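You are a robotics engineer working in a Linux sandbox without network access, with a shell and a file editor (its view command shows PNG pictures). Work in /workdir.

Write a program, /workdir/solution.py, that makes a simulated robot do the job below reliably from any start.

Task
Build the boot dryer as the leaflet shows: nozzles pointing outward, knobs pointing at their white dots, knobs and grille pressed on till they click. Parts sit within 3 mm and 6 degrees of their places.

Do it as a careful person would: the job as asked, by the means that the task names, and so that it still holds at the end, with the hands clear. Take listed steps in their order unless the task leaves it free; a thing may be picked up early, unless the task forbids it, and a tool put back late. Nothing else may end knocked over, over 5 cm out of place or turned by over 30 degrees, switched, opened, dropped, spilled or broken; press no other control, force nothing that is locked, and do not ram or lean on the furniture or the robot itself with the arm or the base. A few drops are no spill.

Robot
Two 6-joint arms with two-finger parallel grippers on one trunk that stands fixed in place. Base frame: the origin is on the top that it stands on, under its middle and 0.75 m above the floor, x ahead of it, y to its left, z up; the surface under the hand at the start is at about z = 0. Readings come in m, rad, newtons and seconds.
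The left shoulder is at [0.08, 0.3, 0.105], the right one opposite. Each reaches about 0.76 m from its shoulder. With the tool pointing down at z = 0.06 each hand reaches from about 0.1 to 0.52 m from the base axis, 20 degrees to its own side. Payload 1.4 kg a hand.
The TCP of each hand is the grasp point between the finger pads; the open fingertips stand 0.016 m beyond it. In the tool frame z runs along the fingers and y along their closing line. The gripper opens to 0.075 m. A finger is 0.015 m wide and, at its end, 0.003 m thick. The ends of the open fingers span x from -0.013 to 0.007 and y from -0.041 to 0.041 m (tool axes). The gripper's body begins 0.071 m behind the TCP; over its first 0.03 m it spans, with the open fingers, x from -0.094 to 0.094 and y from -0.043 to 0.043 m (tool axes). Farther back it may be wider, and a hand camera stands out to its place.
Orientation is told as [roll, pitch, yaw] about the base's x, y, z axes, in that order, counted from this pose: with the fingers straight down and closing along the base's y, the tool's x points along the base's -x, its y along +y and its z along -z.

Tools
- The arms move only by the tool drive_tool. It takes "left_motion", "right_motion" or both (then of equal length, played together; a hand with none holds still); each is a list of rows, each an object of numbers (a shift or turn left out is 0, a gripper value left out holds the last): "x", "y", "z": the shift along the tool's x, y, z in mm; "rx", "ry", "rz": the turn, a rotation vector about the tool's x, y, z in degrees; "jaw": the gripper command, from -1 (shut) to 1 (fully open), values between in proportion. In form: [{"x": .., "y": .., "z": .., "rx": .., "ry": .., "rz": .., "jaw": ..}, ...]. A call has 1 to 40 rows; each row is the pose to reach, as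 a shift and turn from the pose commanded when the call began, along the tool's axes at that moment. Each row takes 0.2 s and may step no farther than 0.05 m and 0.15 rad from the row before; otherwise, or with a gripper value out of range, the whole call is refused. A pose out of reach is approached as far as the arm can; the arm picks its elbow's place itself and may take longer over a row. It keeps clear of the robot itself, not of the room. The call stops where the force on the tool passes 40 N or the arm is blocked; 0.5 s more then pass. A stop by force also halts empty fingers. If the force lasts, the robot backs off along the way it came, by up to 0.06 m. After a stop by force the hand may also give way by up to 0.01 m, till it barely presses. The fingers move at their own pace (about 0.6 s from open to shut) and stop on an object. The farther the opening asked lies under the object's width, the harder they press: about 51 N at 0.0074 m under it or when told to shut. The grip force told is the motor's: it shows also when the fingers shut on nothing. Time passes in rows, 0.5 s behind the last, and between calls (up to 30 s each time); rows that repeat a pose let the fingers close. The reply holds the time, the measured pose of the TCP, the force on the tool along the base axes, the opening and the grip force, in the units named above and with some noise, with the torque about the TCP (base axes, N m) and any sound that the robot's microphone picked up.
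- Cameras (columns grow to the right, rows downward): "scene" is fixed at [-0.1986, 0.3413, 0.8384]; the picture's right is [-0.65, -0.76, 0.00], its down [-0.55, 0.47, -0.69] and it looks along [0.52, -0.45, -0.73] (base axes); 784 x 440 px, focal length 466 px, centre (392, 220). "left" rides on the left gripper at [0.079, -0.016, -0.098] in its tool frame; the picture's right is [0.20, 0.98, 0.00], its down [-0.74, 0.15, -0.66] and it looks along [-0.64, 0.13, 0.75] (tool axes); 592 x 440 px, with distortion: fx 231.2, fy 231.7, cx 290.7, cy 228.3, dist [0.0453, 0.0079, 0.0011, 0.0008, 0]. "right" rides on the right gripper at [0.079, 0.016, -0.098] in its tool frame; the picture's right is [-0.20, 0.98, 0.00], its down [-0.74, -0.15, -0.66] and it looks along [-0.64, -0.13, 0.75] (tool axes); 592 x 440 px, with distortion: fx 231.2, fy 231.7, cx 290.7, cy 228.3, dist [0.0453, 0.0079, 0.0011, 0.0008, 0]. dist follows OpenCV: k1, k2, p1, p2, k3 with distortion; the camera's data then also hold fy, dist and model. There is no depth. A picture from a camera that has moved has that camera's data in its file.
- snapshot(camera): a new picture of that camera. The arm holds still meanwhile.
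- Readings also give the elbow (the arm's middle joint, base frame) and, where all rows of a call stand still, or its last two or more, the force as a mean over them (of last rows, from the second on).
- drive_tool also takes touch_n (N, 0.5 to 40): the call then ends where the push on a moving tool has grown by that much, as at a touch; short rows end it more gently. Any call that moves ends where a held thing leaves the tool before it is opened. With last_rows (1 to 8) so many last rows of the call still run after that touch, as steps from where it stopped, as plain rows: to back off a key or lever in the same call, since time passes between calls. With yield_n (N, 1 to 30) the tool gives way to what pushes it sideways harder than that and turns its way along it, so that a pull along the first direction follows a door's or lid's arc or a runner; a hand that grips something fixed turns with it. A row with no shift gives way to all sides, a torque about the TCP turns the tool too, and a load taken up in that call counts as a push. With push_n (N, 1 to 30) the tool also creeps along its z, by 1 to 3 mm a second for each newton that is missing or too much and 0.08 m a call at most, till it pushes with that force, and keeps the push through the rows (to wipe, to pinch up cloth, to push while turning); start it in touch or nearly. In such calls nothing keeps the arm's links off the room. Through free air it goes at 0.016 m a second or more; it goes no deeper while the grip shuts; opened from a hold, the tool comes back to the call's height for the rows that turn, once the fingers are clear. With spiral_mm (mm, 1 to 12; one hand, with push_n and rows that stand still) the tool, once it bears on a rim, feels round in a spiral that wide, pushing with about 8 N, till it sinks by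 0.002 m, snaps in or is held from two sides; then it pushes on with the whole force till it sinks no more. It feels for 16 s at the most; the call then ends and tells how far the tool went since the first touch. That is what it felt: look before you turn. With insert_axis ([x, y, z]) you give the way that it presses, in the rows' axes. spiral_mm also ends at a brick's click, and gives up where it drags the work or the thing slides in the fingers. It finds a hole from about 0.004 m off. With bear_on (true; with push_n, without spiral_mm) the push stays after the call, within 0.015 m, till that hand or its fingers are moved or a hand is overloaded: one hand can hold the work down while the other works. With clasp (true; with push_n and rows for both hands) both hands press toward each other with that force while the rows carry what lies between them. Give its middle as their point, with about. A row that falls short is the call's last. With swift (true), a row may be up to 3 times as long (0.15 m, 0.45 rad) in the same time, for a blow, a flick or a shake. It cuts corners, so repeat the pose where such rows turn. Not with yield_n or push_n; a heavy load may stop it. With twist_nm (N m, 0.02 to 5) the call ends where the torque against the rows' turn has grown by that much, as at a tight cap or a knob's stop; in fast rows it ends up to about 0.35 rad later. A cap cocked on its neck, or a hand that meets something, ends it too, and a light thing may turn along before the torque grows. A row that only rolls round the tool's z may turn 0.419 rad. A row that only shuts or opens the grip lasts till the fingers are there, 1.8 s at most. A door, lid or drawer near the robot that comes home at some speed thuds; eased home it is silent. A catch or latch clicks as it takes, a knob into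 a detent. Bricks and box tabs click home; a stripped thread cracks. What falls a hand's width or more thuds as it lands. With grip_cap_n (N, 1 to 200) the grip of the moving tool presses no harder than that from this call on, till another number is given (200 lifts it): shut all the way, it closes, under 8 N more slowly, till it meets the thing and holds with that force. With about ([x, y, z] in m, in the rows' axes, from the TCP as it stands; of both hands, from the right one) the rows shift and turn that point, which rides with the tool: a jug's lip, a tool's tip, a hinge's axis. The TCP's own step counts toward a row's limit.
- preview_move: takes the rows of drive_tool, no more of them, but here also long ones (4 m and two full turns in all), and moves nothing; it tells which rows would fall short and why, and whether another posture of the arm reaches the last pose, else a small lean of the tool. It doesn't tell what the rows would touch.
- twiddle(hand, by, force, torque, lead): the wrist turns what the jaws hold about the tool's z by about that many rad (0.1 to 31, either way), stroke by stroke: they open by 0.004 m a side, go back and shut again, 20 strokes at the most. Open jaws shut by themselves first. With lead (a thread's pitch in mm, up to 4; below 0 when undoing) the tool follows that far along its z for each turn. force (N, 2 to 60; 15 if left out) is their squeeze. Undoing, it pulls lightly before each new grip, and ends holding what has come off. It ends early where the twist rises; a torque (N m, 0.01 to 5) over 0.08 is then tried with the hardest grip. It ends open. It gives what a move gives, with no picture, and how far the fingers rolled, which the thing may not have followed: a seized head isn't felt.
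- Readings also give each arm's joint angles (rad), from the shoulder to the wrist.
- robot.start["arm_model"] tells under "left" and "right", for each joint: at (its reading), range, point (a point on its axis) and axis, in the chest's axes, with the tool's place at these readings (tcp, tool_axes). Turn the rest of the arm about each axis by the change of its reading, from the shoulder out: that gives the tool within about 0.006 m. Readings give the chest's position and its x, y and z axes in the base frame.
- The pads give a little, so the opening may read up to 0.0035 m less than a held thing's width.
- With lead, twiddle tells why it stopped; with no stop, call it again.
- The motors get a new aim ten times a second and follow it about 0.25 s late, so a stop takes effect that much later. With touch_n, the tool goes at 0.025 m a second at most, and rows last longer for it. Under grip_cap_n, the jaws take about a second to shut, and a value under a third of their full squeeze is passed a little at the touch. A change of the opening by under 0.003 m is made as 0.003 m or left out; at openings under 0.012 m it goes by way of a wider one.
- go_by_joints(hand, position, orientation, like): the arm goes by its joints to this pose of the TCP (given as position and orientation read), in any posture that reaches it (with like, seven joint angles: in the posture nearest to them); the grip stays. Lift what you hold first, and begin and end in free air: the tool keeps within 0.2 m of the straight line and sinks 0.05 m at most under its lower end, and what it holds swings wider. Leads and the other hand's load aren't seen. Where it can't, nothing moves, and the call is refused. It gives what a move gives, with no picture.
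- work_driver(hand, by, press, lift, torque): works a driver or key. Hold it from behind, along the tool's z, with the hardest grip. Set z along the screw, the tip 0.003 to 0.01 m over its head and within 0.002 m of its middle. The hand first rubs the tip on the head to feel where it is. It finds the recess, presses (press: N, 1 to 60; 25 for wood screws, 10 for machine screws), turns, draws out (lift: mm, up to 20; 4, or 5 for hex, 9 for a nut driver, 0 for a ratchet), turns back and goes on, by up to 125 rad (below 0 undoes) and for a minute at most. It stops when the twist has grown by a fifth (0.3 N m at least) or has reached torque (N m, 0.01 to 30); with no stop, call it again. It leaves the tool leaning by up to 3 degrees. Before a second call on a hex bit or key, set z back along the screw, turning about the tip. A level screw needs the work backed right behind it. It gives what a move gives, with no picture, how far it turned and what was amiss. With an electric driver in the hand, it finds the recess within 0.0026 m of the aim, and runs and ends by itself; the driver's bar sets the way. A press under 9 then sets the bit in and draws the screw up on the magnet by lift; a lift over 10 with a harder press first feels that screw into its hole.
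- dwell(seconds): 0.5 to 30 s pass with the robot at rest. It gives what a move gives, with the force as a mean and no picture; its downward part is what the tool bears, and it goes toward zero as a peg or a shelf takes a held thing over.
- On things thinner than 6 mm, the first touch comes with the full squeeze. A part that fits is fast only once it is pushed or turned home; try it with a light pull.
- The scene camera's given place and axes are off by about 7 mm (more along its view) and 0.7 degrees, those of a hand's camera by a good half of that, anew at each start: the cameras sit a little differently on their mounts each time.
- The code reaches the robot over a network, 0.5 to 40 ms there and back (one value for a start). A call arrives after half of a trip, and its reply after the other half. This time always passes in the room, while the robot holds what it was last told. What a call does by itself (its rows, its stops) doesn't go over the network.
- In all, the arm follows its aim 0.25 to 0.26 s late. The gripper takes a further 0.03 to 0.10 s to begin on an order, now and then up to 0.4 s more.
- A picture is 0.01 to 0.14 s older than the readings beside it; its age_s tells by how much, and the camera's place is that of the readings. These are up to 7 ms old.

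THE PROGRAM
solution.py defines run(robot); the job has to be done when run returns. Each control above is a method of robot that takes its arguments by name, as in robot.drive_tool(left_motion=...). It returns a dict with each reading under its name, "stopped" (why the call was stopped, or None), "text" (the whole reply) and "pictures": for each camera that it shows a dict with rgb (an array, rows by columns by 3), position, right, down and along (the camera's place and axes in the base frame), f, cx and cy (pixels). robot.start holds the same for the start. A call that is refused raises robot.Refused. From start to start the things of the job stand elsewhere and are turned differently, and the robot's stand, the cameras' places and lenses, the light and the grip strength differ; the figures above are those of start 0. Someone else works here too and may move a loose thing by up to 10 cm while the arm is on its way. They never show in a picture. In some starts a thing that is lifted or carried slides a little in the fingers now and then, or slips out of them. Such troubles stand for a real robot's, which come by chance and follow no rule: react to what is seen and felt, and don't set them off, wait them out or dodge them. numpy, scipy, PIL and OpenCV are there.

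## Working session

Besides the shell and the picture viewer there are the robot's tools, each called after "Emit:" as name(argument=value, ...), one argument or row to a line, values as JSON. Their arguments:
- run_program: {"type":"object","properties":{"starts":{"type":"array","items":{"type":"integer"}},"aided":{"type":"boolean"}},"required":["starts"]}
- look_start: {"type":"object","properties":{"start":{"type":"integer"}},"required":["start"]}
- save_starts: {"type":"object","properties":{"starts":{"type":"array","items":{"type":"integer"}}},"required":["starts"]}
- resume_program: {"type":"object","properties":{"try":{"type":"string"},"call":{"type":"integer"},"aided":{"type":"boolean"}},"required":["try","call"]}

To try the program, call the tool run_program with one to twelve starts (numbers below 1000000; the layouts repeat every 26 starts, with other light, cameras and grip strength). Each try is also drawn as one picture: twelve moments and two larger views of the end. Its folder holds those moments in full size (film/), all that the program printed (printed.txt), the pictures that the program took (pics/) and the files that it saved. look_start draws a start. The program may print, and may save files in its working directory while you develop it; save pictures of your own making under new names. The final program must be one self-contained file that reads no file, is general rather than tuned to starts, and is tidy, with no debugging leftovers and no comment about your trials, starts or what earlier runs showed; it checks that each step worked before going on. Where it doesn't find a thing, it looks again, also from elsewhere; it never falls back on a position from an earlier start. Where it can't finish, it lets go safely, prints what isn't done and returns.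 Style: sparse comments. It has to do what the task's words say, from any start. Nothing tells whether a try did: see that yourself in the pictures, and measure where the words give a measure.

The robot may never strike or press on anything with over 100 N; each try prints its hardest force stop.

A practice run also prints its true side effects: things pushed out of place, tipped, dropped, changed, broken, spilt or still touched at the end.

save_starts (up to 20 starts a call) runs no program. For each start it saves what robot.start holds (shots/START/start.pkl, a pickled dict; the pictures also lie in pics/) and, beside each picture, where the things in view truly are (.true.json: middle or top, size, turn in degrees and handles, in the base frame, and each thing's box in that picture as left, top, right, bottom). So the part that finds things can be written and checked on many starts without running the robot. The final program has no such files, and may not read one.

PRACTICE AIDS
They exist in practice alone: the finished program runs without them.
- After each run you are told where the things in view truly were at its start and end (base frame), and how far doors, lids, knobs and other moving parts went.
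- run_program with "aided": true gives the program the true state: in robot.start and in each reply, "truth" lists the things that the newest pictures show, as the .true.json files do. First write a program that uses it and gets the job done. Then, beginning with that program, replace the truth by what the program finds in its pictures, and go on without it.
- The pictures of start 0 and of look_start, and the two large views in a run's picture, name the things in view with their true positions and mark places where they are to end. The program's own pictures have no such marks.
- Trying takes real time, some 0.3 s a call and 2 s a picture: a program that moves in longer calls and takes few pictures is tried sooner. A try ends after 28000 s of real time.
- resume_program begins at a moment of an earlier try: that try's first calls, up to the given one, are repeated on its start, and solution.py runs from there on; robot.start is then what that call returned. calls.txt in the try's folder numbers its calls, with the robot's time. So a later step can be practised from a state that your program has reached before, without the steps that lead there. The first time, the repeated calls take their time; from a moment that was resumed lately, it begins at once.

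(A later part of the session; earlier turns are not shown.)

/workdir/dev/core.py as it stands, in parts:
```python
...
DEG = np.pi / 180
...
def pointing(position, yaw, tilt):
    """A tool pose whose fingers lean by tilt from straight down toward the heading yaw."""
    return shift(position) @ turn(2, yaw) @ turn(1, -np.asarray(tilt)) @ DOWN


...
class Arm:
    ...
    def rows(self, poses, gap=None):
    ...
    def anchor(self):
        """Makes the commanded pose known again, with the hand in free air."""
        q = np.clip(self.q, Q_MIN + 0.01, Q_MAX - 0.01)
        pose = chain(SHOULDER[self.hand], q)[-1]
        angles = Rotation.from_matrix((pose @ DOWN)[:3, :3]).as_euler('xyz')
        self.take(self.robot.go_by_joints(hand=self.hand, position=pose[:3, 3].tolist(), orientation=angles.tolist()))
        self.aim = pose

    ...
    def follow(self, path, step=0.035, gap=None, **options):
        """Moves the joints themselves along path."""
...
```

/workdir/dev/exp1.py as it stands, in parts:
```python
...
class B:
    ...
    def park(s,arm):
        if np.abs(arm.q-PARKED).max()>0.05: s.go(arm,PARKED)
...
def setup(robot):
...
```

```bash
cd /workdir; ls runs/008_start1; cut -c1-250 runs/008_start1/printed.txt | sed 's/the commanded pose is now the measured one/CM/' | head -170
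```

```text
calls.txt
film
film.png
log.pkl
pics
printed.txt
solution.py
cands 150
  miss [-0.9 -0.1  2.7  5.3 -1.8 -2.2]
  dryer left [-4.  -7.2 10.3 -0.9 -3.3 -1.1] 0.6 389
  miss [ 1.5 -3.1  7.6 -2.4  6.8  8.8]
  dryer left [ -1.1 -16.5  -1.7  -0.5  -0.1   0.3] 0.63 435
  miss [ -0.5  -3.2  -1.1 -10.7   5.9   2.7]
  dryer left [ 3.  -5.6  2.1 -0.3 -0.   0.3] 0.54 566
  miss [-1.3 -8.3 10.  -2.  -3.4 -5.5]
  dryer left [1.8 0.8 0.  0.  0.1 0.2] 0.6 386
  miss [-4.7 -0.6  0.6  5.7 -6.1 -5.7]
  dryer left [ 1.3  2.   0.7  0.  -0.1  0. ] 0.57 447
  miss [-3.9  7.4 -4.   2.1 -5.1  0.2]
  dryer left [ 0.1 -0.4  0.7  0.  -0.1 -0.1] 0.6 484
  miss [-3.5 -5.3 -4.1 -0.9 -2.  -4.1]
  dryer left [ 2.   0.4  0.6  0.2 -0.1  0.1] 0.53 500
  miss [  6.3  -9.6  11.9 -26.3  -1.    0.5]
  dryer left [-2.  -3.   0.8 -0.1  0.  -0.2] 0.57 286
  miss [ 3.1 -0.3  0.7  3.9 -1.8  0.7]
  dryer left [ 0.8  0.6  0.2  0.  -0.   0.1] 0.54 592
cands 150
  miss [ 0.5  3.3 -0.3 12.4  2.3  0.1]
  dryer right [-9.2  7.3 -0.6  1.   2.   0.9] 0.64 442
  miss [-0.2 -4.   2.9  1.8  5.8  4.2]
  dryer right [-2.9 -6.4 -2.3 -0.3 -1.1 -0.4] 0.58 537
  miss [ 3.4 -8.1  6.5 -6.8 -4.6 -5.3]
  dryer right [ 1.1  1.2  0.   0.  -0.3  0.1] 0.64 476
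  miss [-1.2  5.4 -2.1 -1.9 -4.1 -5.7]
  dryer right [-2.1  2.3  0.6  0.4  0.3  0.1] 0.6 543
  miss [-4.4 -0.3  3.   4.3  4.3  3.2]
  dryer right [-0.1 -0.2  0.1  0.2 -0.   0.1] 0.66 483
  miss [-3.6 -0.1  0.1  2.5 -0.2 -4.3]
  dryer right [-0.6 -0.4 -0.8 -0.2  0.1 -0. ] 0.61 450
  miss [ -1.2  -3.6   7.9 -11.1  -7.    0.8]
  dryer right [ 0.1  0.3  0.3 -0.   0.  -0.1] 0.63 542
  miss [ 3.4  2.9 -8.2  5.1  4.5  2.2]
  dryer right [-1.1 -0.2  0.2  0.1  0.1  0.1] 0.67 441
  miss [ -1.2  -0.6   0.7 -16.2  -2.5  -1.6]
  dryer right [-0.3 -1.4 -0.7 -0.2  0.1 -0.1] 0.58 576
dryer [332.2  -5.7  13.1]
MOVE cedar block 97 0 left direct 0.072 w 0.04 from [  75. -157.] to [97.  0.] tilt 24
  refit cedar block [-2.1  0.7 -0.4  0.  -0.  -5.7] 0.38 78
  refit cedar block [-0.2 -1.3 -0.9 -0.   0.   1. ] 0.37 65
  settle [ -1.2  -9.2 -19.9]
  closed 0.0 41.5 [-0.2  0.9  0.3] moved [ -1.2  -2.9 -21.2   0.7   1.   -0.2]
  lifted 0.0 [-0.7  3.9 -1.2]
  held lift change [-0.2 -0.5 -0.1 -0.7  0.1  0.8] 0.1 55
  held hover change [ 0.  -0.2  0.6  0.2 -0.  -0. ] 0.11 55
  dryer left [ 0.5 -0.9  2.1 -0.  -0.  -0.2] 0.52 181
  settle [ 158.8  149.6 -101.4]
   hover [ -63.8 -147.5  154.2   -7.1    3.1   38.1] F [-0.8  0.2  0.3] gap 0.0 t 157.9 | None |  | read-aim [ 117.4 -144.6 -163.3]
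   touch [ -60.  -159.5  114.2   -7.2    2.1   37.9] F [-2.7  3.5 -2.8] gap 0.0 t 186.0 | None |  | read-aim [ 118.9 -152.  -165.6]
   push [ -58.  -163.8   18.4   -4.6    2.4   38.2] F [ 0.9 -4.4  0.1] gap 0.0 t 198.5 | None |  | read-aim [ 158.7 -154.9  -79.4]
   still [ -58.  -163.7   18.4   -4.6    2.4   38.2] F [ 1.8 -4.3  0.7] gap 0.0 t 199.4 | None |  | read-aim [ 0.1  0.1 -0. ]
  held pushed change [-0.1 -0.5  0.4 -0.3  0.   0. ] 0.11 55
   opened [ -57.3 -164.    18.9   -4.9    2.2   38.5] F [ 1.8 -3.1  0.4] gap 0.0535 t 200.6 | None |  | read-aim [ 0.1  0.1 -0. ]
  dryer left [ 0.5  0.4 -0.4 -0.1  0.  -0.1] 0.5 207
  refit cedar block [ 0.6 -0.1  0.3  0.1  0.  -0.3] 0.13 67
  RESULT cedar block [-163.7  154.2   -5.9   -1.7    5.1  -52. ]
MOVE filter 30 0 left direct 0.066 w 0.006 from [262. 300.] to [30.  0.] tilt 12
  refit filter [-1.9 -4.   1.9  0.   0.   1.6] 0.72 134
  refit filter [ 1.8  0.5  1.1  0.   0.  -0.7] 0.7 133
  settle [4.4 0.9 3.2]
  closed 0.005 55.1 [0.1 0.9 2.2] moved [ 2.8  4.3  2.7 -0.6  0.4  0.4]
  lifted 0.005 [-0.2 -0.1 -2. ]
  held lift change [ 0.1  0.1 -0.2 -0.2  0.5  0.3] 0.6 75
  held hover change [-0.2 -0.   0.1 -0.2  0.2  0.4] 0.74 75
  dryer left [ 0.7  0.3  0.3 -0.  -0.1  0.3] 0.59 282
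  settle [ 2.  -0.4  3.6]
   hover [28.   0.5 55.4  0.7  0.3 90.6] F [-0.4  0.1 -1.6] gap 0.005 t 239.7 | None |  | read-aim [ 7.2  0.2 12.4]
   touch [30.   1.1 37.7 -0.1 -0.  90.3] F [ 1.  -1.9  4.3] gap 0.005 t 242.8 | None |  | read-aim [-1.  -2.4 -2.4]
   push [31.1  1.1 37.6 -3.6 -1.  90.1] F [-1.5 -0.2  6.8] gap 0.0051 t 259.5 | None |  | read-aim [-0.8 -3.3 -3.1]
   still [31.1  1.1 37.6 -3.6 -1.  90.1] F [-0.3 -0.2  5.4] gap 0.0051 t 260.4 | None |  | read-aim [0. 0. 0.]
  held pushed change [-0.3  0.1  0.2  0.1 -0.7  0.6] 0.41 75
   opened [31.4  0.  39.5 -3.2 -1.5 90.5] F [0.3 0.6 0. ] gap 0.0201 t 262.4 | None |  | read-aim [-0.7  0.1 -1.3]
  dryer left [ 0.2  0.3 -0.9  0.1 -0.   0.1] 0.59 309
  refit filter [-0.1  0.5  0.3  0.5  0.  -0.3] 0.53 130
  RESULT filter [ 0.7 -0.5  0.1 -2.4  1.   0.4]
MOVE grille 30 0 left direct 0.072 w 0.0596 from [244. 196.] to [30.  0.] tilt 12
  refit grille [ 0.1 -1.9 -0.1  0.   0.  -0. ] 0.35 212
  refit grille [-0.1 -0.5  0.   0.   0.   0. ] 0.32 212
  settle [ 0.3 -0.7 -0. ]
  closed 0.0581 54.7 [0.2 0.1 0.3] moved [-0.4 -0.2 -0.7  0.2 -0.1 -0.2]
  lifted 0.0581 [-0.1 -0.7 -1.5]
  held lift change [ 0.7  0.9  0.2  0.2 -0.2  0. ] 0.81 192
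  held hover change [-0.3 -0.4  1.1 -1.2  0.3  0. ] 0.32 190
  dryer left [-0.6 -0.7 -0.6 -0.1  0.  -0. ] 0.45 233
  settle [-0.2  0.2  0.6]
   hover [  30.2   -0.2   60.4    0.1    0.1 -100. ] F [ 1.1 -1.4 -0.8] gap 0.0578 t 294.9 | None |  | read-aim [ 5.2 -0.3 13.1]
   touch [ 29.9   0.5  54.9   0.1  -0.6 -99.9] F [-1.5  1.3  0.3] gap 0.0578 t 297.3 | stopped in row 10 (left hand): the force on the tool changed by as much as was asked; the commanded pose now lies on the row's line, as far along as the tool got |
   push [ 30.3  -0.3  52.2  -0.1  -0.9 -99.9] F [0.3 0.1 0.7] gap 0.0578 t 309.3 | stopped in row 3 (left hand): it sank and bears again, or is held from two sides; CM |  | read-aim [0. 0. 0.]
   still [ 30.3  -0.4  52.4  -0.1  -0.9 -99.9] F [ 0.2 -0.1  1.6] gap 0.0578 t 310.2 | None |  | read-aim [-0.   0.  -0.1]
  held pushed change [-0.7 -1.1  0.5 -2.5  1.5  0. ] 0.32 189
   opened [ 29.3   0.6  52.8  -0.6   2.4 -99.9] F [-0.8  1.5  0.8] gap 0.0738 t 311.4 | None |  | read-aim [ 0.1  0.1 -0. ]
  dryer left [ 0.5 -0.1 -0.5 -0.  -0.1  0. ] 0.55 304
  refit grille [ 0.3  1.3 -4.2  1.4 -0.7 -0. ] 0.91 212
  RESULT grille [-0.2  0.6 -1.1 -0.6  0.2  0.1]
MOVE heat knob -37.7 0 right direct 0.072 w 0.028 from [ 420. -235.] to [-37.7   0. ] tilt 12
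  refit heat knob [-5.5 -0.3  0.1 -0.  -0.  25.8] 0.08 61
  refit heat knob [-4.6 -1.1  0.2 -0.  -0.   0. ] 0.08 61
  settle [ 10.8   0.8 -11.4]
  closed 0.0 42.1 [-1.9 -0.7 14.4] moved [  3.8 -12.7 -12.5   2.4  -0.1  -0.1]
  lifted 0.0 [-0.6  0.2 -1.1]
  held lift change [ 0.  -0.7  0.4 -0.5 -0.   0. ] 0.04 35
  held hover change [-0.  -1.4  1.1 -1.  -0.  -0.3] 0.05 31
  dryer right [-0.2  0.7 -0.1  0.1  0.  -0. ] 0.6 381
  settle [0.5 1.  2.2]
   hover [-38.2  -1.   57.8   0.    0.3  89.9] F [2.7 2.2 0.9] gap 0.0 t 352.0 | None |  | read-aim [ 3.4 -1.9  7.2]
   touch [-38.2  -0.7  42.6   0.    0.7  89.9] F [-0.3 -0.4  1.3] gap 0.0 t 354.8 | None |  | read-aim [-0.2 -1.1 -7.2]
   push [-38.5  -1.4  34.5  -0.6   1.4  90.6] F [ 0.7 -2.2 10. ] gap 0.0 t 372.3 | None |  | read-aim [ 1.  -1.7  0.8]
   still [-38.6  -1.4  34.5  -0.6   1.4  90.5] F [-0.1 -0.6 10.9] gap 0.0 t 373.2 | None |  | read-aim [ 0.1  0.1 -0. ]
  held pushed change [-0.  0. -0.  0.  0. -0.] 0.0 31
   opened [-41.3 -17.6  35.3  -2.2   4.4  90. ] F [ 1.2 -4.1 12.1] gap 0.0411 t 374.4 | None |  | read-aim [  1.6 -15.1  -1.3]
  dryer right [-0.5 -0.  -0.5 -0.   0.1  0. ] 0.62 325
  refit heat knob [-0.  -0.6  2.1  0.1 -0.  -0.1] 0.02 61
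  RESULT heat knob [ -1.3   0.2 -13.1   0.6   1.3   0.4]
MOVE timer knob -91.9 0 right direct 0.062 w 0.034 from [ 305. -189.] to [-91.9   0. ] tilt 0
  refit timer knob [-1.1 -0.4  0.1 -0.  -0.  -0.3] 0.73 52
  refit timer knob [-0.1  1.1 -0.4 -0.  -0.   0.4] 0.71 44
  settle [ 0.5  0.5 -0.7]
  closed 0.0336 54.8 [ 0.5 -0.2  0.7] moved [-0.2 -0.5 -2.7 -0.2 -0.2  0. ]
  lifted 0.0335 [ 0.5  0.7 -2.2]
  held lift change [-1.3 -0.4 -2.  -0.6  0.9  0. ] 0.84 46
  held hover change [ 0.2  0.1 -0.1 -0.1  0.1  0.1] 0.62 44
  dryer right [-0.2 -1.3  1.  -0.  -0.1 -0.1] 0.74 124
  settle [0.3 0.5 0.7]
   hover [-92.2  -0.5  59.3   0.    0.1  90. ] F [0.1 1.1 0.4] gap 0.0321 t 407.6 | None |  | read-aim [-1.3 -5.4 -1.6]
   touch [-91.5   0.5  50.2   0.1  -0.1  90. ] F [-0.1  0.5  3.1] gap 0.0321 t 410.5 | stopped in row 9 (right hand): the force on the tool changed by as much as was asked; the commanded pose now lies on the row's line, as far along as the tool got |
   push [-90.7   1.1  48.3  -0.7  -1.   89.9] F [-2.6  0.6  9.9] gap 0.0321 t 428.2 | None |  | read-aim [-0.5 -0.5  1.5]
   still [-90.7   1.2  48.5  -0.7  -0.9  90. ] F [-2.4  0.1 10.8] gap 0.0321 t 429.1 | None |  | read-aim [ 0.1 -0.1 -0. ]
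  held pushed change [ 0.2 -0.3  0.5 -0.1  0.  -0.1] 0.56 44
   opened [-88.8   4.2  41.9  -0.5  -1.1  89.8] F [-1.7 -0.3  6.4] gap 0.0481 t 430.3 | None |  | read-aim [-0.4 -3.2  7.3]
  dryer right [ 0.8 -1.1  0.2 -0.2 -0.1 -0.2] 0.73 150
  refit timer knob [-1.7  0.9  2.3  0.1  0.  -1.8] 0.57 61
  RESULT timer knob [-0.4 -0.4  1.5 -0.9 -0.1 -1.9]
MOVE drip cup 68.2 85.2 left direct 0.071 w 0.06 from [ 26. 157.] to [68.2 85.2] tilt 12
  refit drip cup [-3.3 -1.7  0.4 -0.  -0.  -0. ] 0.73 192
  refit drip cup [ 0.8 -0.2  0.1 -0.  -0.  -0. ] 0.74 192
  settle [ 4.7  1.5 -1.1]
  closed 0.0586 55.5 [0.1 0.2 0. ] moved [ 1.3 -3.5 -1.5  0.3 -0.2  0.9]
  lifted 0.0586 [-0.9  0.7 -1.6]
  held lift change [ 1.  -2.7  0.5 -0.5  0.1  0. ] 0.6 163
  held hover change [-0.2  0.6  0.4  0.3  0.1  0. ] 0.7 164
  dryer left [ 0.3  1.  -0.4  0.1 -0.1  0. ] 0.55 117
  settle [ 3.2 -2.3  3.6]
   hover [65.  87.6 83.4  0.4  0.4 40.2] F [-2.4  1.6 -0.9] gap 0.0586 t 478.5 | None |  | read-aim [13.5 -7.4 -3.5]
   touch [65.6 86.9 85.8  0.1  0.3 40.1] F [-2.8  2.4 -0.9] gap 0.0586 t 480.3 | stopped in row 6 (left hand): the force on the tool changed by as much as was asked; the commanded pose now lies on the row's line, as far along as the tool got |  | rea
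   push [69.4 84.  49.6  0.6  1.  39.6] F [-0.7  0.8  1.7] gap 0.0586 t 490.3 | stopped in row 3 (left hand): it sank and bears again, or is held from two sides; CM |  | read-aim [ 0.  0. -0.]
   still [69.4 83.9 49.8  0.6  1.  39.6] F [-1.1 -0.7 -0.5] gap 0.0586 t 491.2 | None |  | read-aim [-0.  -0.  -0.1]
  held pushed change [-0.1 -0.2  0.3 -1.3 -0.5 -0. ] 0.33 164
   opened [69.4 83.8 50.1 -0.6  0.1 39.6] F [ 0.7 -1.   0.6] gap 0.0736 t 492.4 | None |  | read-aim [ 0.  -0.1 -0.1]
  dryer left [ 1.2  0.9  0.3 -0.  -0.2  0. ] 0.62 169
  refit drip cup [ 1.4  1.2  0.7 -0.2 -0.3  0. ] 0.48 192
  RESULT drip cup [ 1.5 -0.9  0.9 -0.7 -0.1 -0.4]
MOVE drip cup 68.2 -85.2 right direct 0.068 w 0.06 from [ 520. -288.] to [ 68.2 -85.2] tilt 24
  refit drip cup [ 1.4  2.2 -0.9 -0.  -0.  -0. ] 0.72 192
  refit drip cup [ 0.1 -0.8 -0.7  0.   0.  -0. ] 0.7 192
  settle [ 1.5 -0.8  0.4]
  closed 0.0573 54.9 [-2.3  0.5  1.2] moved [-2.  -1.1  1.3  0.1  0.2  0.3]
  lifted 0.0573 [-0.5  0.  -1.4]
  held lift change [-0.3  0.1  0.4 -0.   0.3 -0. ] 0.67 160
  held hover change [ 0.4 -0.4 -2.2  0.4  0.   0. ] 0.7 162
  dryer right [-0.8 -0.4  0.4 -0.1 -0.   0.2] 0.53 230
  settle [-1.2 -0.4  1.2]
   hover [ 69.4 -84.8  85.8  -0.2  -0.2 160. ] F [-1.7 -1.9 -1.2] gap 0.0569 t 532.7 | None |  | read-aim [-2.   8.9  0.9]
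   touch [ 68.1 -83.5  50.   -0.   -0.9 160.1] F [-0.4 -0.5  2.1] gap 0.0569 t 537.2 | stopped in row 20 (right hand): the force on the tool changed by as much as was asked; the commanded pose now lies on the row's line, as far along as the tool got 
   push [ 67.7 -81.9  50.   -3.4  -4.2 160.3] F [-1.   0.   4.2] gap 0.0569 t 554.8 | None |  | read-aim [-0.5  0.6 -0.2]
   still [ 67.7 -81.9  50.1  -3.4  -4.2 160.4] F [-1.5 -0.6  4.4] gap 0.0569 t 555.7 | None |  | read-aim [0. 0. 0.]
  held pushed change [-0.   0.2  0.1  0.1  0.1  0. ] 0.35 162
   opened [ 66.6 -82.6  48.6  -2.8  -3.6 160.4] F [ 0.7 -0.8  4.4] gap 0.0738 t 556.8 | None |  | read-aim [1.  1.2 1.7]
  dryer right [-0.1  0.1  0.3  0.1  0.   0. ] 0.56 294
```

View /workdir/runs/008_start1/film.png

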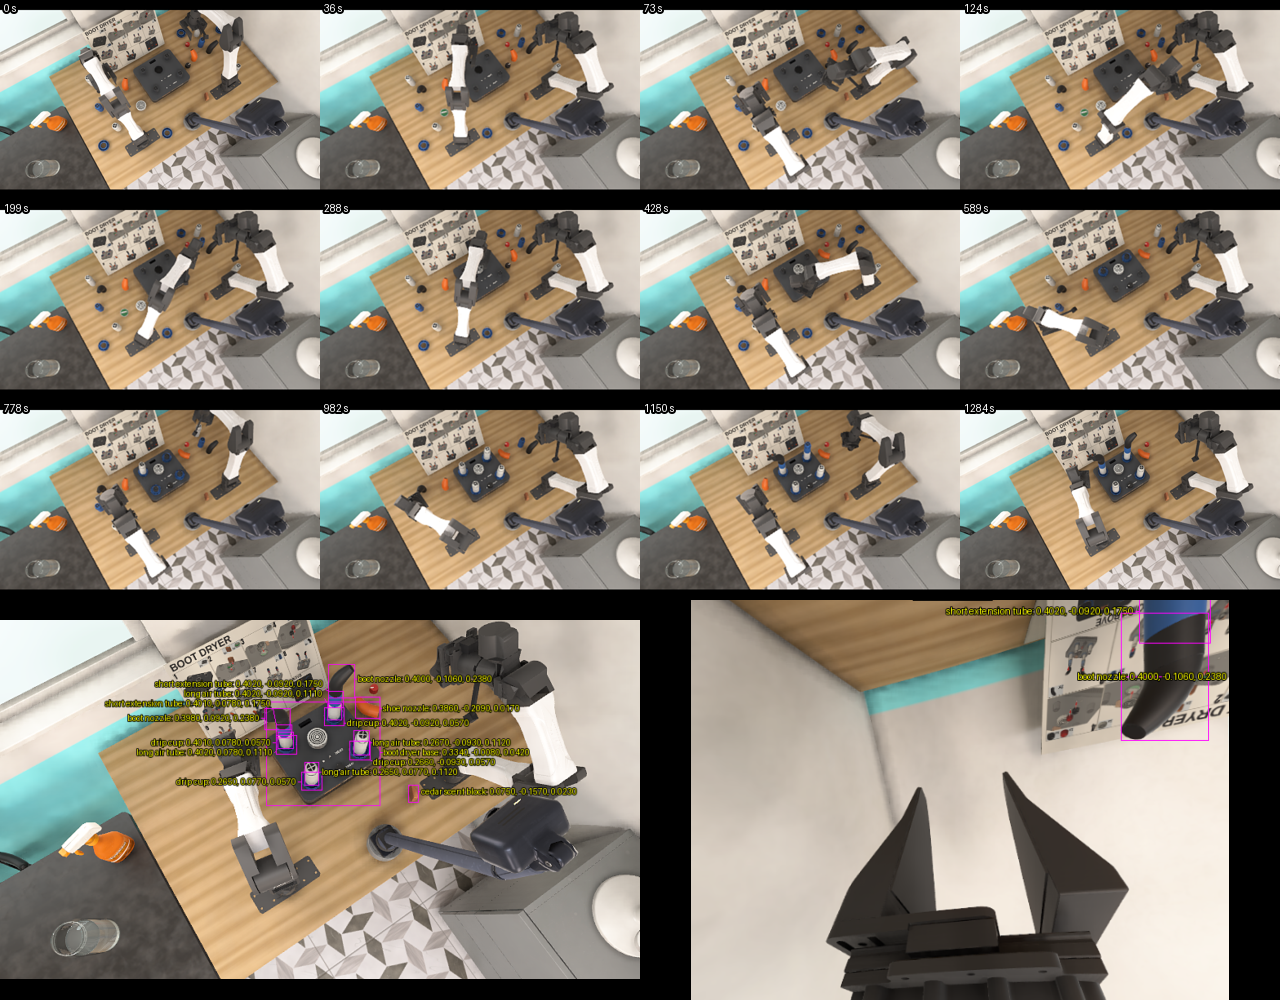

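```bash
cd /workdir && cut -c1-210 runs/008_start1/printed.txt | sed 's/the commanded pose is now the measured one/CM/;s/the force on the tool changed by as much as was asked; the commanded pose now lies on.*/TOUCH/;s/it sank and bears again, or is held from two sides/SANK/;s/stopped in row//' | tail -n +171 | grep -v 'dryer \|still\|refit\|lifted\|opened' | head -130; head -5 runs/008_start1/calls.txt; ls -l --time-style=full-iso runs/008_start1/pics | awk '{print $7,$9}' | sed -n '2~30p'
```

```text
  RESULT drip cup [ 0.7 -2.   0.1 -2.7  0.9  0.5]
MOVE drip cup -68 85.2 left direct 0.071 w 0.06 from [163. 492.] to [-68.   85.2] tilt 12
  settle [ 5.4  7.5 -2. ]
  closed 0.0486 55.6 [-1.9 -0.7 10.7] moved [-1.7  0.3 -1.2  0.  -0.1 -0.2]
  held lift change [-0.3  4.9  1.3  0.2 -2.2  0. ] 0.42 149
  held hover change [-1.9  1.3 -1.6 -1.   2.5 -0.1] 0.63 155
  settle [0.4 0.1 0.7]
   hover [-68.4  85.1  86.3   0.2   0.   49.9] F [-1.3 -0.8 -1.3] gap 0.0486 t 606.6 | None |  | read-aim [-9.4 -0.3  1.3]
   touch [-68.8  83.9  50.8  -0.2  -0.   49.8] F [0.2 0.8 1.8] gap 0.0486 t 610.8 |  19 (left hand): TOUCH
   push [-68.6  83.9  50.8  -2.5  -0.6  50. ] F [-1.7  0.5  5.3] gap 0.0486 t 628.4 | None |  | read-aim [ 0.6 -0.7 -1.2]
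  held pushed change [ 0.1 -0.1  0.2 -0.5  0.3 -0. ] 0.33 155
  RESULT drip cup [ 0.5 -0.1  0.5 -1.7  1.  -0. ]
MOVE drip cup -68 -85.2 right direct 0.071 w 0.06 from [ 404. -522.] to [-68.  -85.2] tilt 12
  settle [ 12.8 -17.7  -4.5]
  closed 0.0542 55.0 [-2.   6.4  5.9] moved [11.6  3.4 -4.7 -0.8  2.7 -0.3]
  held lift change [-0.7  0.2  1.1  0.   0.7  0. ] 0.56 162
  held hover change [-0.2 -0.   0.2 -0.3  0.4  0. ] 0.7 162
  settle [-0.4 -0.2  0.8]
   hover [-67.6 -85.   86.2   0.1   0.  170. ] F [-0.4  0.1  1.1] gap 0.0538 t 680.0 | None |  | read-aim [-4.5  4.  -1.1]
   touch [-67.7 -83.8  50.   -0.4  -0.2 170.2] F [0.  0.5 1.8] gap 0.0538 t 683.7 |  16 (right hand): TOUCH
   push [-67.3 -83.2  49.5  -1.5  -0.5 170.3] F [-1.6 -0.7  7. ] gap 0.0535 t 701.2 | None |  | read-aim [-0.1 -0.6  0. ]
  held pushed change [-0.4  0.4 -0.   0.4  0.8  0.1] 0.34 161
  RESULT drip cup [-0.5  0.6  0.8  0.2  1.   0.4]
MOVE air tube 68.2 85.2 left direct 0.073 w 0.038 from [530. 368.] to [68.2 85.2] tilt 24
  settle [0.3 0.8 1.6]
  closed 0.0365 55.1 [-0.8 -0.5  0. ] moved [ 1.3 -1.   1.1  0.1  0.2  0.1]
  held lift change [ 0.7  0.5  1.6  0.5 -1.2  0. ] 0.56 88
  held hover change [-0.2 -0.5  0.2 -0.  -0.4 -0. ] 0.66 87
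  settle [ 2.  -0.9  3.8]
   hover [ 66.2  86.1  83.2   0.    0.4 -60. ] F [-0.7  0.3 -2. ] gap 0.0365 t 743.5 | None |  | read-aim [ 7.8 -6.5  8.5]
   touch [ 68.1  84.4  63.9  -0.1  -0.1 -60. ] F [1.1 0.3 5. ] gap 0.0365 t 746.5 | None |  | read-aim [ 0.9 -4.9 -4.8]
   push [ 69.   84.4  61.8  -0.5  -0.9 -61. ] F [-4.2  2.9 10.7] gap 0.0365 t 763.4 | None |  | read-aim [ 1.5 -2.3 -2.9]
  held pushed change [-0.1 -0.1  0.  -0.1  0.1 -0. ] 0.67 87
  RESULT air tube [-0.4 -0.2  0.7  0.1 -0.5 -1. ]
MOVE air tube 68.2 -85.2 right direct 0.074 w 0.038 from [ 458. -370.] to [ 68.2 -85.2] tilt 24
  settle [ 0.8 -0.   0.2]
  closed 0.0366 54.8 [-2.1  0.6 -0.2] moved [-0.5  0.3 -0.1 -0.1  0.  -0. ]
  held lift change [-0.6  0.2  0.4 -0.7 -0.5 -0. ] 0.67 90
  held hover change [-0.2  0.4  0.2 -0.1 -0.3 -0. ] 0.67 89
  settle [0.3 1.3 1.1]
   hover [ 67.8 -86.5  85.9  -0.    0.2  79.9] F [-0.3  0.7  0.3] gap 0.0366 t 805.8 | None |  | read-aim [2.1 0.6 1.7]
   touch [ 68.7 -84.7  63.2   0.2  -0.2  80. ] F [1.3 0.5 3.5] gap 0.0366 t 808.9 | None |  | read-aim [-1.7  1.2 -4.4]
   push [ 70.  -84.2  61.7  -0.   -1.6  79.8] F [-4.3 -2.1  9.3] gap 0.0365 t 826.0 | None |  | read-aim [-1.2  2.1 -2.8]
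  held pushed change [-0.2  0.2  0.2  0.1  0.1 -0. ] 0.65 89
  RESULT air tube [ 0.2  0.5 -0.2  0.  -0.1 -0.2]
MOVE air tube -68 85.2 left direct 0.074 w 0.038 from [205. 376.] to [-68.   85.2] tilt 12
  settle [ 0.1 -0.6 -0.3]
  closed 0.0366 55.6 [-0.7 -0.4  0.6] moved [-0.1  0.9  0.3 -0.4  0.2  0.2]
  held lift change [-0.   0.4  0.5  0.9  0.1 -0. ] 0.5 82
  held hover change [ 0.2 -0.1 -0.5 -0.4 -0.2  0. ] 0.73 83
  settle [ 0.1 -0.5  0.6]
   hover [ -68.1   85.7   86.4   -0.     0.4 -139.9] F [ 0.1  0.5 -0.8] gap 0.0366 t 863.5 | None |  | read-aim [5.4 2.8 5.7]
   touch [ -68.3   84.9   63.8    0.1   -0.6 -140.1] F [ 1.3 -1.8  3.5] gap 0.0366 t 866.4 | None |  | read-aim [ 0.1  0.  -2.6]
   push [ -67.5   84.2   63.6    0.8   -3.1 -140.6] F [-0.1  0.4  8.5] gap 0.0366 t 883.7 | None |  | read-aim [ 0.9  1.2 -3. ]
  held pushed change [-0.  -0.4  0.2 -0.3  0.   0. ] 0.69 83
  RESULT air tube [-0.4  0.4  1.2  0.4  0.  -0.6]
MOVE air tube -68 -85.2 right direct 0.067 w 0.038 from [ 115. -400.] to [-68.  -85.2] tilt 12
  settle [  1.4  -3.5 -19.9]
  closed 0.0363 54.7 [ 0.  -0.3  2.2] moved [ -1.1  -1.5 -20.1   0.2   0.2  -0.3]
  held lift change [ 0.4  0.8 -0.7  0.  -0.3 -0. ] 0.65 95
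  held hover change [ 0.1  0.8  1.4 -0.3  0.2  0. ] 0.71 92
  settle [ -0.9  -1.8 -20.4]
   hover [-67.1 -83.5 107.4  -0.4  -0.6 139.9] F [2.1 1.6 1.1] gap 0.0363 t 944.2 | None |  | read-aim [ -6.2   3.6 -18.6]
   touch [-66.8 -83.7  81.2  -0.3  -0.3 139.9] F [1.9 1.1 0.8] gap 0.0363 t 948.9 | None |  | read-aim [ -6.8   3.4 -21.2]
   push [-66.2 -83.3  63.8  -1.2  -2.2 139.9] F [-1.4 -0.4  9.5] gap 0.0363 t 967.2 | None |  | read-aim [-1.6  2.  -4.5]
  held pushed change [ 0.1  1.2  0.   0.9 -0.1 -0. ] 0.74 92
  RESULT air tube [ 0.2 -0.1  1.3 -0.4  0.  -0.1]
MOVE extension 68.2 85.2 left direct 0.073 w 0.038 from [362. 404.] to [68.2 85.2] tilt 36
  settle [ 0.6 -0.1  0.7]
  closed 0.0365 55.8 [-2.  -0.9 -0.1] moved [ 0.6 -0.3  0.2  0.  -0.1 -0.1]
  held lift change [ 1.2 -0.1  0.9 -0.3 -3.9  0. ] 0.7 80
  held hover change [-1.5 -0.   0.1 -0.   0.3  0. ] 0.63 80
  settle [ 0.  -0.1  0.9]
   hover [ 68.2  85.3 160.9  -0.1   0.  -70.1] F [ 3.2 -1.4  1.8] gap 0.0365 t 998.1 | None |  | read-aim [4.7 2.2 4.5]
   touch [ 69.4  84.5 140.2  -0.1  -0.6 -70.1] F [ 1.8 -1.2  3.2] gap 0.0365 t 1000.8 | None |  | read-aim [-0.6  0.7  1.1]
   push [ 69.3  81.7 137.3  -0.8  -3.4 -68.9] F [-4.3  4.5  8.7] gap 0.0364 t 1018.5 | None |  | read-aim [-0.6 -2.5  3.7]
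  held pushed change [ 1.1  0.1  0.   0.  -0.2 -0. ] 0.67 81
  RESULT extension [ 4.   1.3 -2.1  0.3 -3.   0.9]
MOVE extension 68.2 -85.2 right direct 0.072 w 0.038 from [ 380. -344.] to [ 68.2 -85.2] tilt 24
  settle [ 0.5 -0.2 -0.3]
  closed 0.0367 55.5 [-0.9  0.1  0. ] moved [ 0.5  0.4 -0.6 -0.1  0.2  0.1]
  held lift change [ 1.6  0.1  1.4  0.4 -1.1 -0. ] 0.61 80
  held hover change [-0.5 -0.3  0.1 -0.2 -0.1 -0. ] 0.51 81
  settle [0.6 1.1 0. ]
   hover [ 67.6 -86.3 161.8  -0.1   0.2  19.9] F [-2.4 -0.4 -1.8] gap 0.0367 t 1054.0 | None |  | read-aim [-1.8 -0.6 -4.4]
   touch [ 68.  -86.1 157.4   0.4  -1.2  19.9] F [-1.7 -1.3 -2.3] gap 0.0367 t 1056.3 |  9 (right hand): TOUCH
   push [ 66.6 -86.6 138.3   1.7  -4.5  20. ] F [-0.5  1.5  2.5] gap 0.0367 t 1061.4 |  3 (right hand): SANK; the commanded pose is now the measured o
  held pushed change [ 0.3 -0.  -0.1 -0.   0.  -0. ] 0.58 82
  RESULT extension [ 1.   0.1  0.2  0.5 -3.2 -0. ]
MOVE boot nozzle 68.2 85.2 left direct 0.07 w 0.038 from [455.3 333.8] to [68.2 85.2] tilt 48
  settle [-4.5 -0.7 -5. ]
  closed 0.0366 55.1 [-0.4  0.6  1.2] moved [-6.2  2.6 -0.5 -0.3 -0.6  0.3]
  held lift change [-2.8 -0.4  2.6 -0.7  1.6 -0.1] 0.67 32
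  held hover change [-2.2 -0.1 -0.6 -0.2  0.9 -0.1] 0.71 34
  settle [-3.1  1.6 -3.5]
   hover [ 71.3  83.6 218.3  -0.8  -0.4  90.1] F [1.  0.7 0.4] gap 0.0366 t 1105.7 | None |  | read-aim [-3.5  5.7  4.9]
   touch [ 72.2  79.6 212.3  -4.7  -0.9  89.3] F [-2.1  0.6  0.3] gap 0.0366 t 1109.0 |  14 (left hand): TOUCH
   push [ 71.9  78.7 213.2 -14.3  -2.1  87.7] F [0.9 0.6 9.3] gap 0.0366 t 1126.5 | None |  | read-aim [ 1.3 -3.7 -4. ]
  held pushed change [-0.1 -0.1 -0.  -0.3  0.4 -0.2] 0.72 34
  RESULT boot nozzle [ -5.8  -4.7  20.7 -10.7   8.4  -1.2]
MOVE boot nozzle 68.2 -85.2 right relay 0.043 w 0.038 from [ 314.7 -363. ] to [ 306.7 -404.5] tilt 12
  settle [ 0.5 -0.1 -1.2]
  closed 0.0369 54.3 [ 1.3  0.  -0.3] moved [-0.4  0.5 -1.2 -0.  -0.  -0.7]
  held lift change [-0.5  0.8  0.9  0.3 -0.8 -1.1] 0.59 34
   down [ -31.9 -398.5    0.5    0.1    0.1  130.2] F [-0.5  0.2  0.2] gap 0.0369 t 1158.1 | None |  | read-aim [ 4.3 -9.7  0. ]
MOVE boot nozzle 68.2 -85.2 right direct 0.066 w 0.038 from [ 307.  -405.2] to [ 68.2 -85.2] tilt 48
  settle [0.3 0.4 1.3]
  closed 0.0369 54.7 [-1.8 -0.6  0.7] moved [ 0.8 -0.2  0.9 -0.   0.2  0.1]
  held lift change [-1.6 -0.3  2.2 -0.1  0.6  0. ] 0.47 30
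  held hover change [-0.6  0.3 -0.1  0.  -0.  -0. ] 0.43 30
  settle [ 0.9 -0.2  1.3]
   hover [ 67.3 -84.9 213.5  -0.2   0.2 -90. ] F [-1.6 -0.4 -1.7] gap 0.0369 t 1191.4 | None |  | read-aim [11.4  9.   4. ]
   touch [ 67.8 -84.6 191.8   0.6  -0.1 -90. ] F [ 2.2 -0.2  3.6] gap 0.0369 t 1194.5 | None |  | read-aim [1.7 5.1 2.3]
   push [ 69.1 -80.6 191.5   6.3   0.2 -91. ] F [-0.2 -2.9 10.7] gap 0.0369 t 1212.2 | None |  | read-aim [1.6 5.  3.6]
  held pushed change [-1.2  0.5 -0.2  0.4  1.3 -0. ] 0.43 31
  RESULT boot nozzle [-4.6  2.7  0.3  3.7  5.8 -2.1]
MOVE shoe nozzle -68 85.2 right direct 0.071 w 0.038 from [ 322.6 -248.1] to [-68.   85.2] tilt 36
  settle [-0.6  0.2 -0.4]
  closed 0.0 41.9 [0.6 0.2 0.7] moved [-1.4 -0.3  0.2  0.1 -0.2  0.4]
  held lift change [-0.6  1.3 -0.8  0.5  0.7  0. ] 0.09 40
  held hover change [-0.4  0.6 -0.5 -0.1 -0.   0.4] 0.21 41
  settle [-0.1  0.1  0.8]
   hover [-67.9  85.1 161.    0.    0.1  89.9] F [-0.4  1.2  1.8] gap 0.0 t 1252.8 | None |  | read-aim [ 0.5  1.1 -1.5]
   touch [-65.3  88.9 145.5   0.5  -2.   89.9] F [0.6 1.8 3.9] gap 0.0 t 1255.8 | None |  | read-aim [-5.3 -0.4 -1.1]
   push [-47.4 118.1 130.7   3.7 -14.7  89.4] F [-0.4 -0.7 -1.5] gap 0.0 t 1261.9 |  3 (right hand): SANK; CM 
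  held pushed change [ 0.9  0.5  0.9 -0.1 -0.3  0. ] 0.23 40
  RESULT shoe nozzle [ 33.7 -20.8  -8.6  -6.9 -12.1  -0.2]
MOVE shoe nozzle -68 -85.2 left direct 0.072 w 0.038 from [394.3 214. ] to [-68.  -85.2] tilt 36
  settle [0.6 0.5 0.2]
  closed 0.037 54.6 [-1.1  0.9  0.3] moved [-0.7 -0.2  0.   0.  -0.2  0.2]
1 1.1 s drive_tool
2 1.9 s go_by_joints
3 4.4 s drive_tool
4 5.5 s drive_tool
5 6.2 s go_by_joints
00:00:00.000000000 000_left.json
00:00:00.000000000 042_right.json
00:00:00.000000000 143_left.json
00:00:00.000000000 232_right.json
00:00:00.000000000 322_right.json
00:00:00.000000000 416_left.json
00:00:00.000000000 508_left.json
00:00:00.000000000 594_right.json
00:00:00.000000000 685_right.json
00:00:00.000000000 761_left.json
```

```bash
cd /workdir
cat > solution.py <<'EOF'
import sys; sys.path.insert(0,'/workdir/dev')
from exp1 import *
import traceback
def run(robot):
    b=setup(robot)
    t0=time.time()
    for arm in b.arms.values():
        arm.follow([arm.q-[0,0.1,0,0.1,0,0]]); arm.anchor(); b.park(arm)
    print('time',time.time()-t0); print(arm.reply['text']); print(arm.reply.keys())
    for h,p,yaw,tilt in (('right',(0.115,-0.4),-20,12),('right',(0.075,-0.157),-24,12),('left',(0.075,-0.157),-114,24),('right',(0.075,-0.157),156,12),('right',(0.19,-0.3),0,0),('right',(0.19,-0.3),90,0),('left',(0.03,0.08),-90,0)):
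        arm=b.arms[h]; t0=time.time()
        r=robot.preview_move(**{h+'_motion':arm.rows([pointing([*p,z],yaw*DEG,tilt*DEG) for z in (0.14,0.1,0.08,0.06,0.04,0.02)])})
        print(h,p,yaw,tilt,time.time()-t0,r if isinstance(r,str) else {k:v for k,v in r.items() if k!='pictures'})
EOF
```

```text
(no output)
```

Emit:
run_program(
  starts=[1],
  aided=true,
)

```text
start 1: the program ran to its end; ended at 9 s after 13 calls; force stops 0; side effects: none; picture: runs/009_start1/film.png
truly, at the start (base frame, m): boot dryer base middle [0.334, -0.008, 0.042], turned -90.0 degrees; cedar scent block middle [0.075, -0.157, 0.023], turned -24.0 degrees; drip cup middle [0.163, 0.492, 0.007], turned -160.0 degrees; long air tube middle [0.205, 0.376, 0.048], turned 133.0 degrees; shoe nozzle middle [0.401, 0.206, 0.04], turned -50.0 degrees; drip cup middle [0.52, -0.288, 0.007], turned 162.0 degrees; long air tube middle [0.115, -0.4, 0.048], turned 87.0 degrees; shoe nozzle middle [0.333, -0.247, 0.04], turned 6.0 degrees; drip cup middle [0.026, 0.157, 0.007], turned 143.0 degrees; long air tube middle [0.53, 0.368, 0.048], turned -32.0 degrees; short extension tube middle [0.362, 0.404, 0.036], turned -73.0 degrees; boot nozzle middle [0.444, 0.342, 0.048], turned 144.0 degrees; drip cup middle [0.404, -0.522, 0.007], turned -23.0 degrees; long air tube middle [0.458, -0.37, 0.048], turned -91.0 degrees; short extension tube middle [0.38, -0.344, 0.036], turned 168.0 degrees; boot nozzle middle [0.314, -0.377, 0.048], turned -93.0 degrees
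truly, at the end (base frame, m): boot dryer base middle [0.334, -0.008, 0.042], turned -90.0 degrees; cedar scent block middle [0.075, -0.157, 0.023], turned -24.0 degrees; drip cup middle [0.163, 0.492, 0.007], turned -160.0 degrees; long air tube middle [0.205, 0.376, 0.048], turned 133.0 degrees; shoe nozzle middle [0.401, 0.206, 0.04], turned -50.0 degrees; drip cup middle [0.52, -0.288, 0.007], turned 162.0 degrees; long air tube middle [0.115, -0.4, 0.048], turned 87.0 degrees; shoe nozzle middle [0.333, -0.247, 0.04], turned 6.0 degrees; drip cup middle [0.026, 0.157, 0.007], turned 143.0 degrees; long air tube middle [0.53, 0.368, 0.048], turned -32.0 degrees; short extension tube middle [0.362, 0.404, 0.036], turned -73.0 degrees; boot nozzle middle [0.444, 0.342, 0.048], turned 144.0 degrees; drip cup middle [0.404, -0.522, 0.007], turned -23.0 degrees; long air tube middle [0.458, -0.37, 0.048], turned -91.0 degrees; short extension tube middle [0.38, -0.344, 0.036], turned 168.0 degrees; boot nozzle middle [0.314, -0.377, 0.048], turned -93.0 degrees
, 6 (row 1: the arm would meet the robot's body; short by 0.019 m and 0.087 rad; no clear posture reaches the last pose from here; it does with the tool turned by [-0.524, 0.0, 0.0] rad about the base axes)", 'truth': [{'name': 'boot dryer base', 'centre': [0.334, -0.008, 0.042], 'size': [0.27, 0.24, 0.084], 'yaw': -90.0, 'tilt': 0, 'foot_top_z': [0.0, 0.084]}, {'name': 'cedar scent block', 'centre': [0.075, -0.157, 0.023], 'size': [0.04, 0.014, 0.045], 'yaw': -24.0, 'tilt': 0, 'foot_top_z': [0.0, 0.045]}, {'name': 'drip cup', 'centre': [0.163, 0.492, 0.007], 'size': [0.06, 0.06, 0.014], 'yaw': -160.0, 'tilt': 0, 'foot_top_z': [0.0, 0.014]}, {'name': 'long air tube', 'centre': [0.205, 0.376, 0.048], 'size': [0.038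, 0.038, 0.095], 'yaw': 133.0, 'tilt': 0, 'foot_top_z': [0.0, 0.095]}, {'name': 'shoe nozzle', 'centre': [0.401, 0.206, 0.04], 'size': [0.059, 0.038, 0.08], 'yaw': -50.0, 'tilt': 0, 'foot_top_z': [0.0, 0.08]}, {'name': 'drip cup', 'centre': [0.52, -0.288, 0.007], 'size': [0.06, 0.06, 0.014], 'yaw': 162.0, 'tilt': 0, 'foot_top_z': [0.0, 0.014]}, {'name': 'long air tube', 'centre': [0.115, -0.4, 0.048], 'size': [0.038, 0.038, 0.095], 'yaw': 87.0, 'tilt': 0, 'foot_top_z': [0.0, 0.095]}, {'name': 'shoe nozzle', 'centre': [0.333, -0.247, 0.04], 'size': [0.059, 0.038, 0.08], 'yaw': 6.0, 'tilt': 0, 'foot_top_z': [0.0, 0.08]}, {'name': 'drip cup', 'centre': [0.026, 0.157, 0.007], 'size': [0.06, 0.06, 0.014], 'yaw': 143.0, 'tilt': 0, 'foot_top_z': [0.0, 0.014]}, {'name': 'long air tube', 'centre': [0.53, 0.368, 0.048], 'size': [0.038, 0.038, 0.095], 'yaw': -32.0, 'tilt': 0, 'foot_top_z': [0.0, 0.095]}, {'name': 'short extension tube', 'centre': [0.362, 0.404, 0.036], 'size': [0.038, 0.038, 0.072], 'yaw': -73.0, 'tilt': 0, 'foot_top_z': [0.0, 0.072]}, {'name': 'boot nozzle', 'centre': [0.444, 0.342, 0.048], 'size': [0.066, 0.038, 0.095], 'yaw': 144.0, 'tilt': 0, 'foot_top_z': [0.0, 0.095]}, {'name': 'drip cup', 'centre': [0.404, -0.522, 0.007], 'size': [0.06, 0.06, 0.014], 'yaw': -23.0, 'tilt': 0, 'foot_top_z': [0.0, 0.014]}, {'name': 'long air tube', 'centre': [0.458, -0.37, 0.048], 'size': [0.038, 0.038, 0.095], 'yaw': -91.0, 'tilt': 0, 'foot_top_z': [0.0, 0.095]}, {'name': 'short extension tube', 'centre': [0.38, -0.344, 0.036], 'size': [0.038, 0.038, 0.072], 'yaw': 168.0, 'tilt': 0, 'foot_top_z': [0.0, 0.072]}, {'name': 'boot nozzle', 'centre': [0.314, -0.377, 0.048], 'size': [0.066, 0.038, 0.095], 'yaw': -93.0, 'tilt': 0, 'foot_top_z': [0.0, 0.095]}]}
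```

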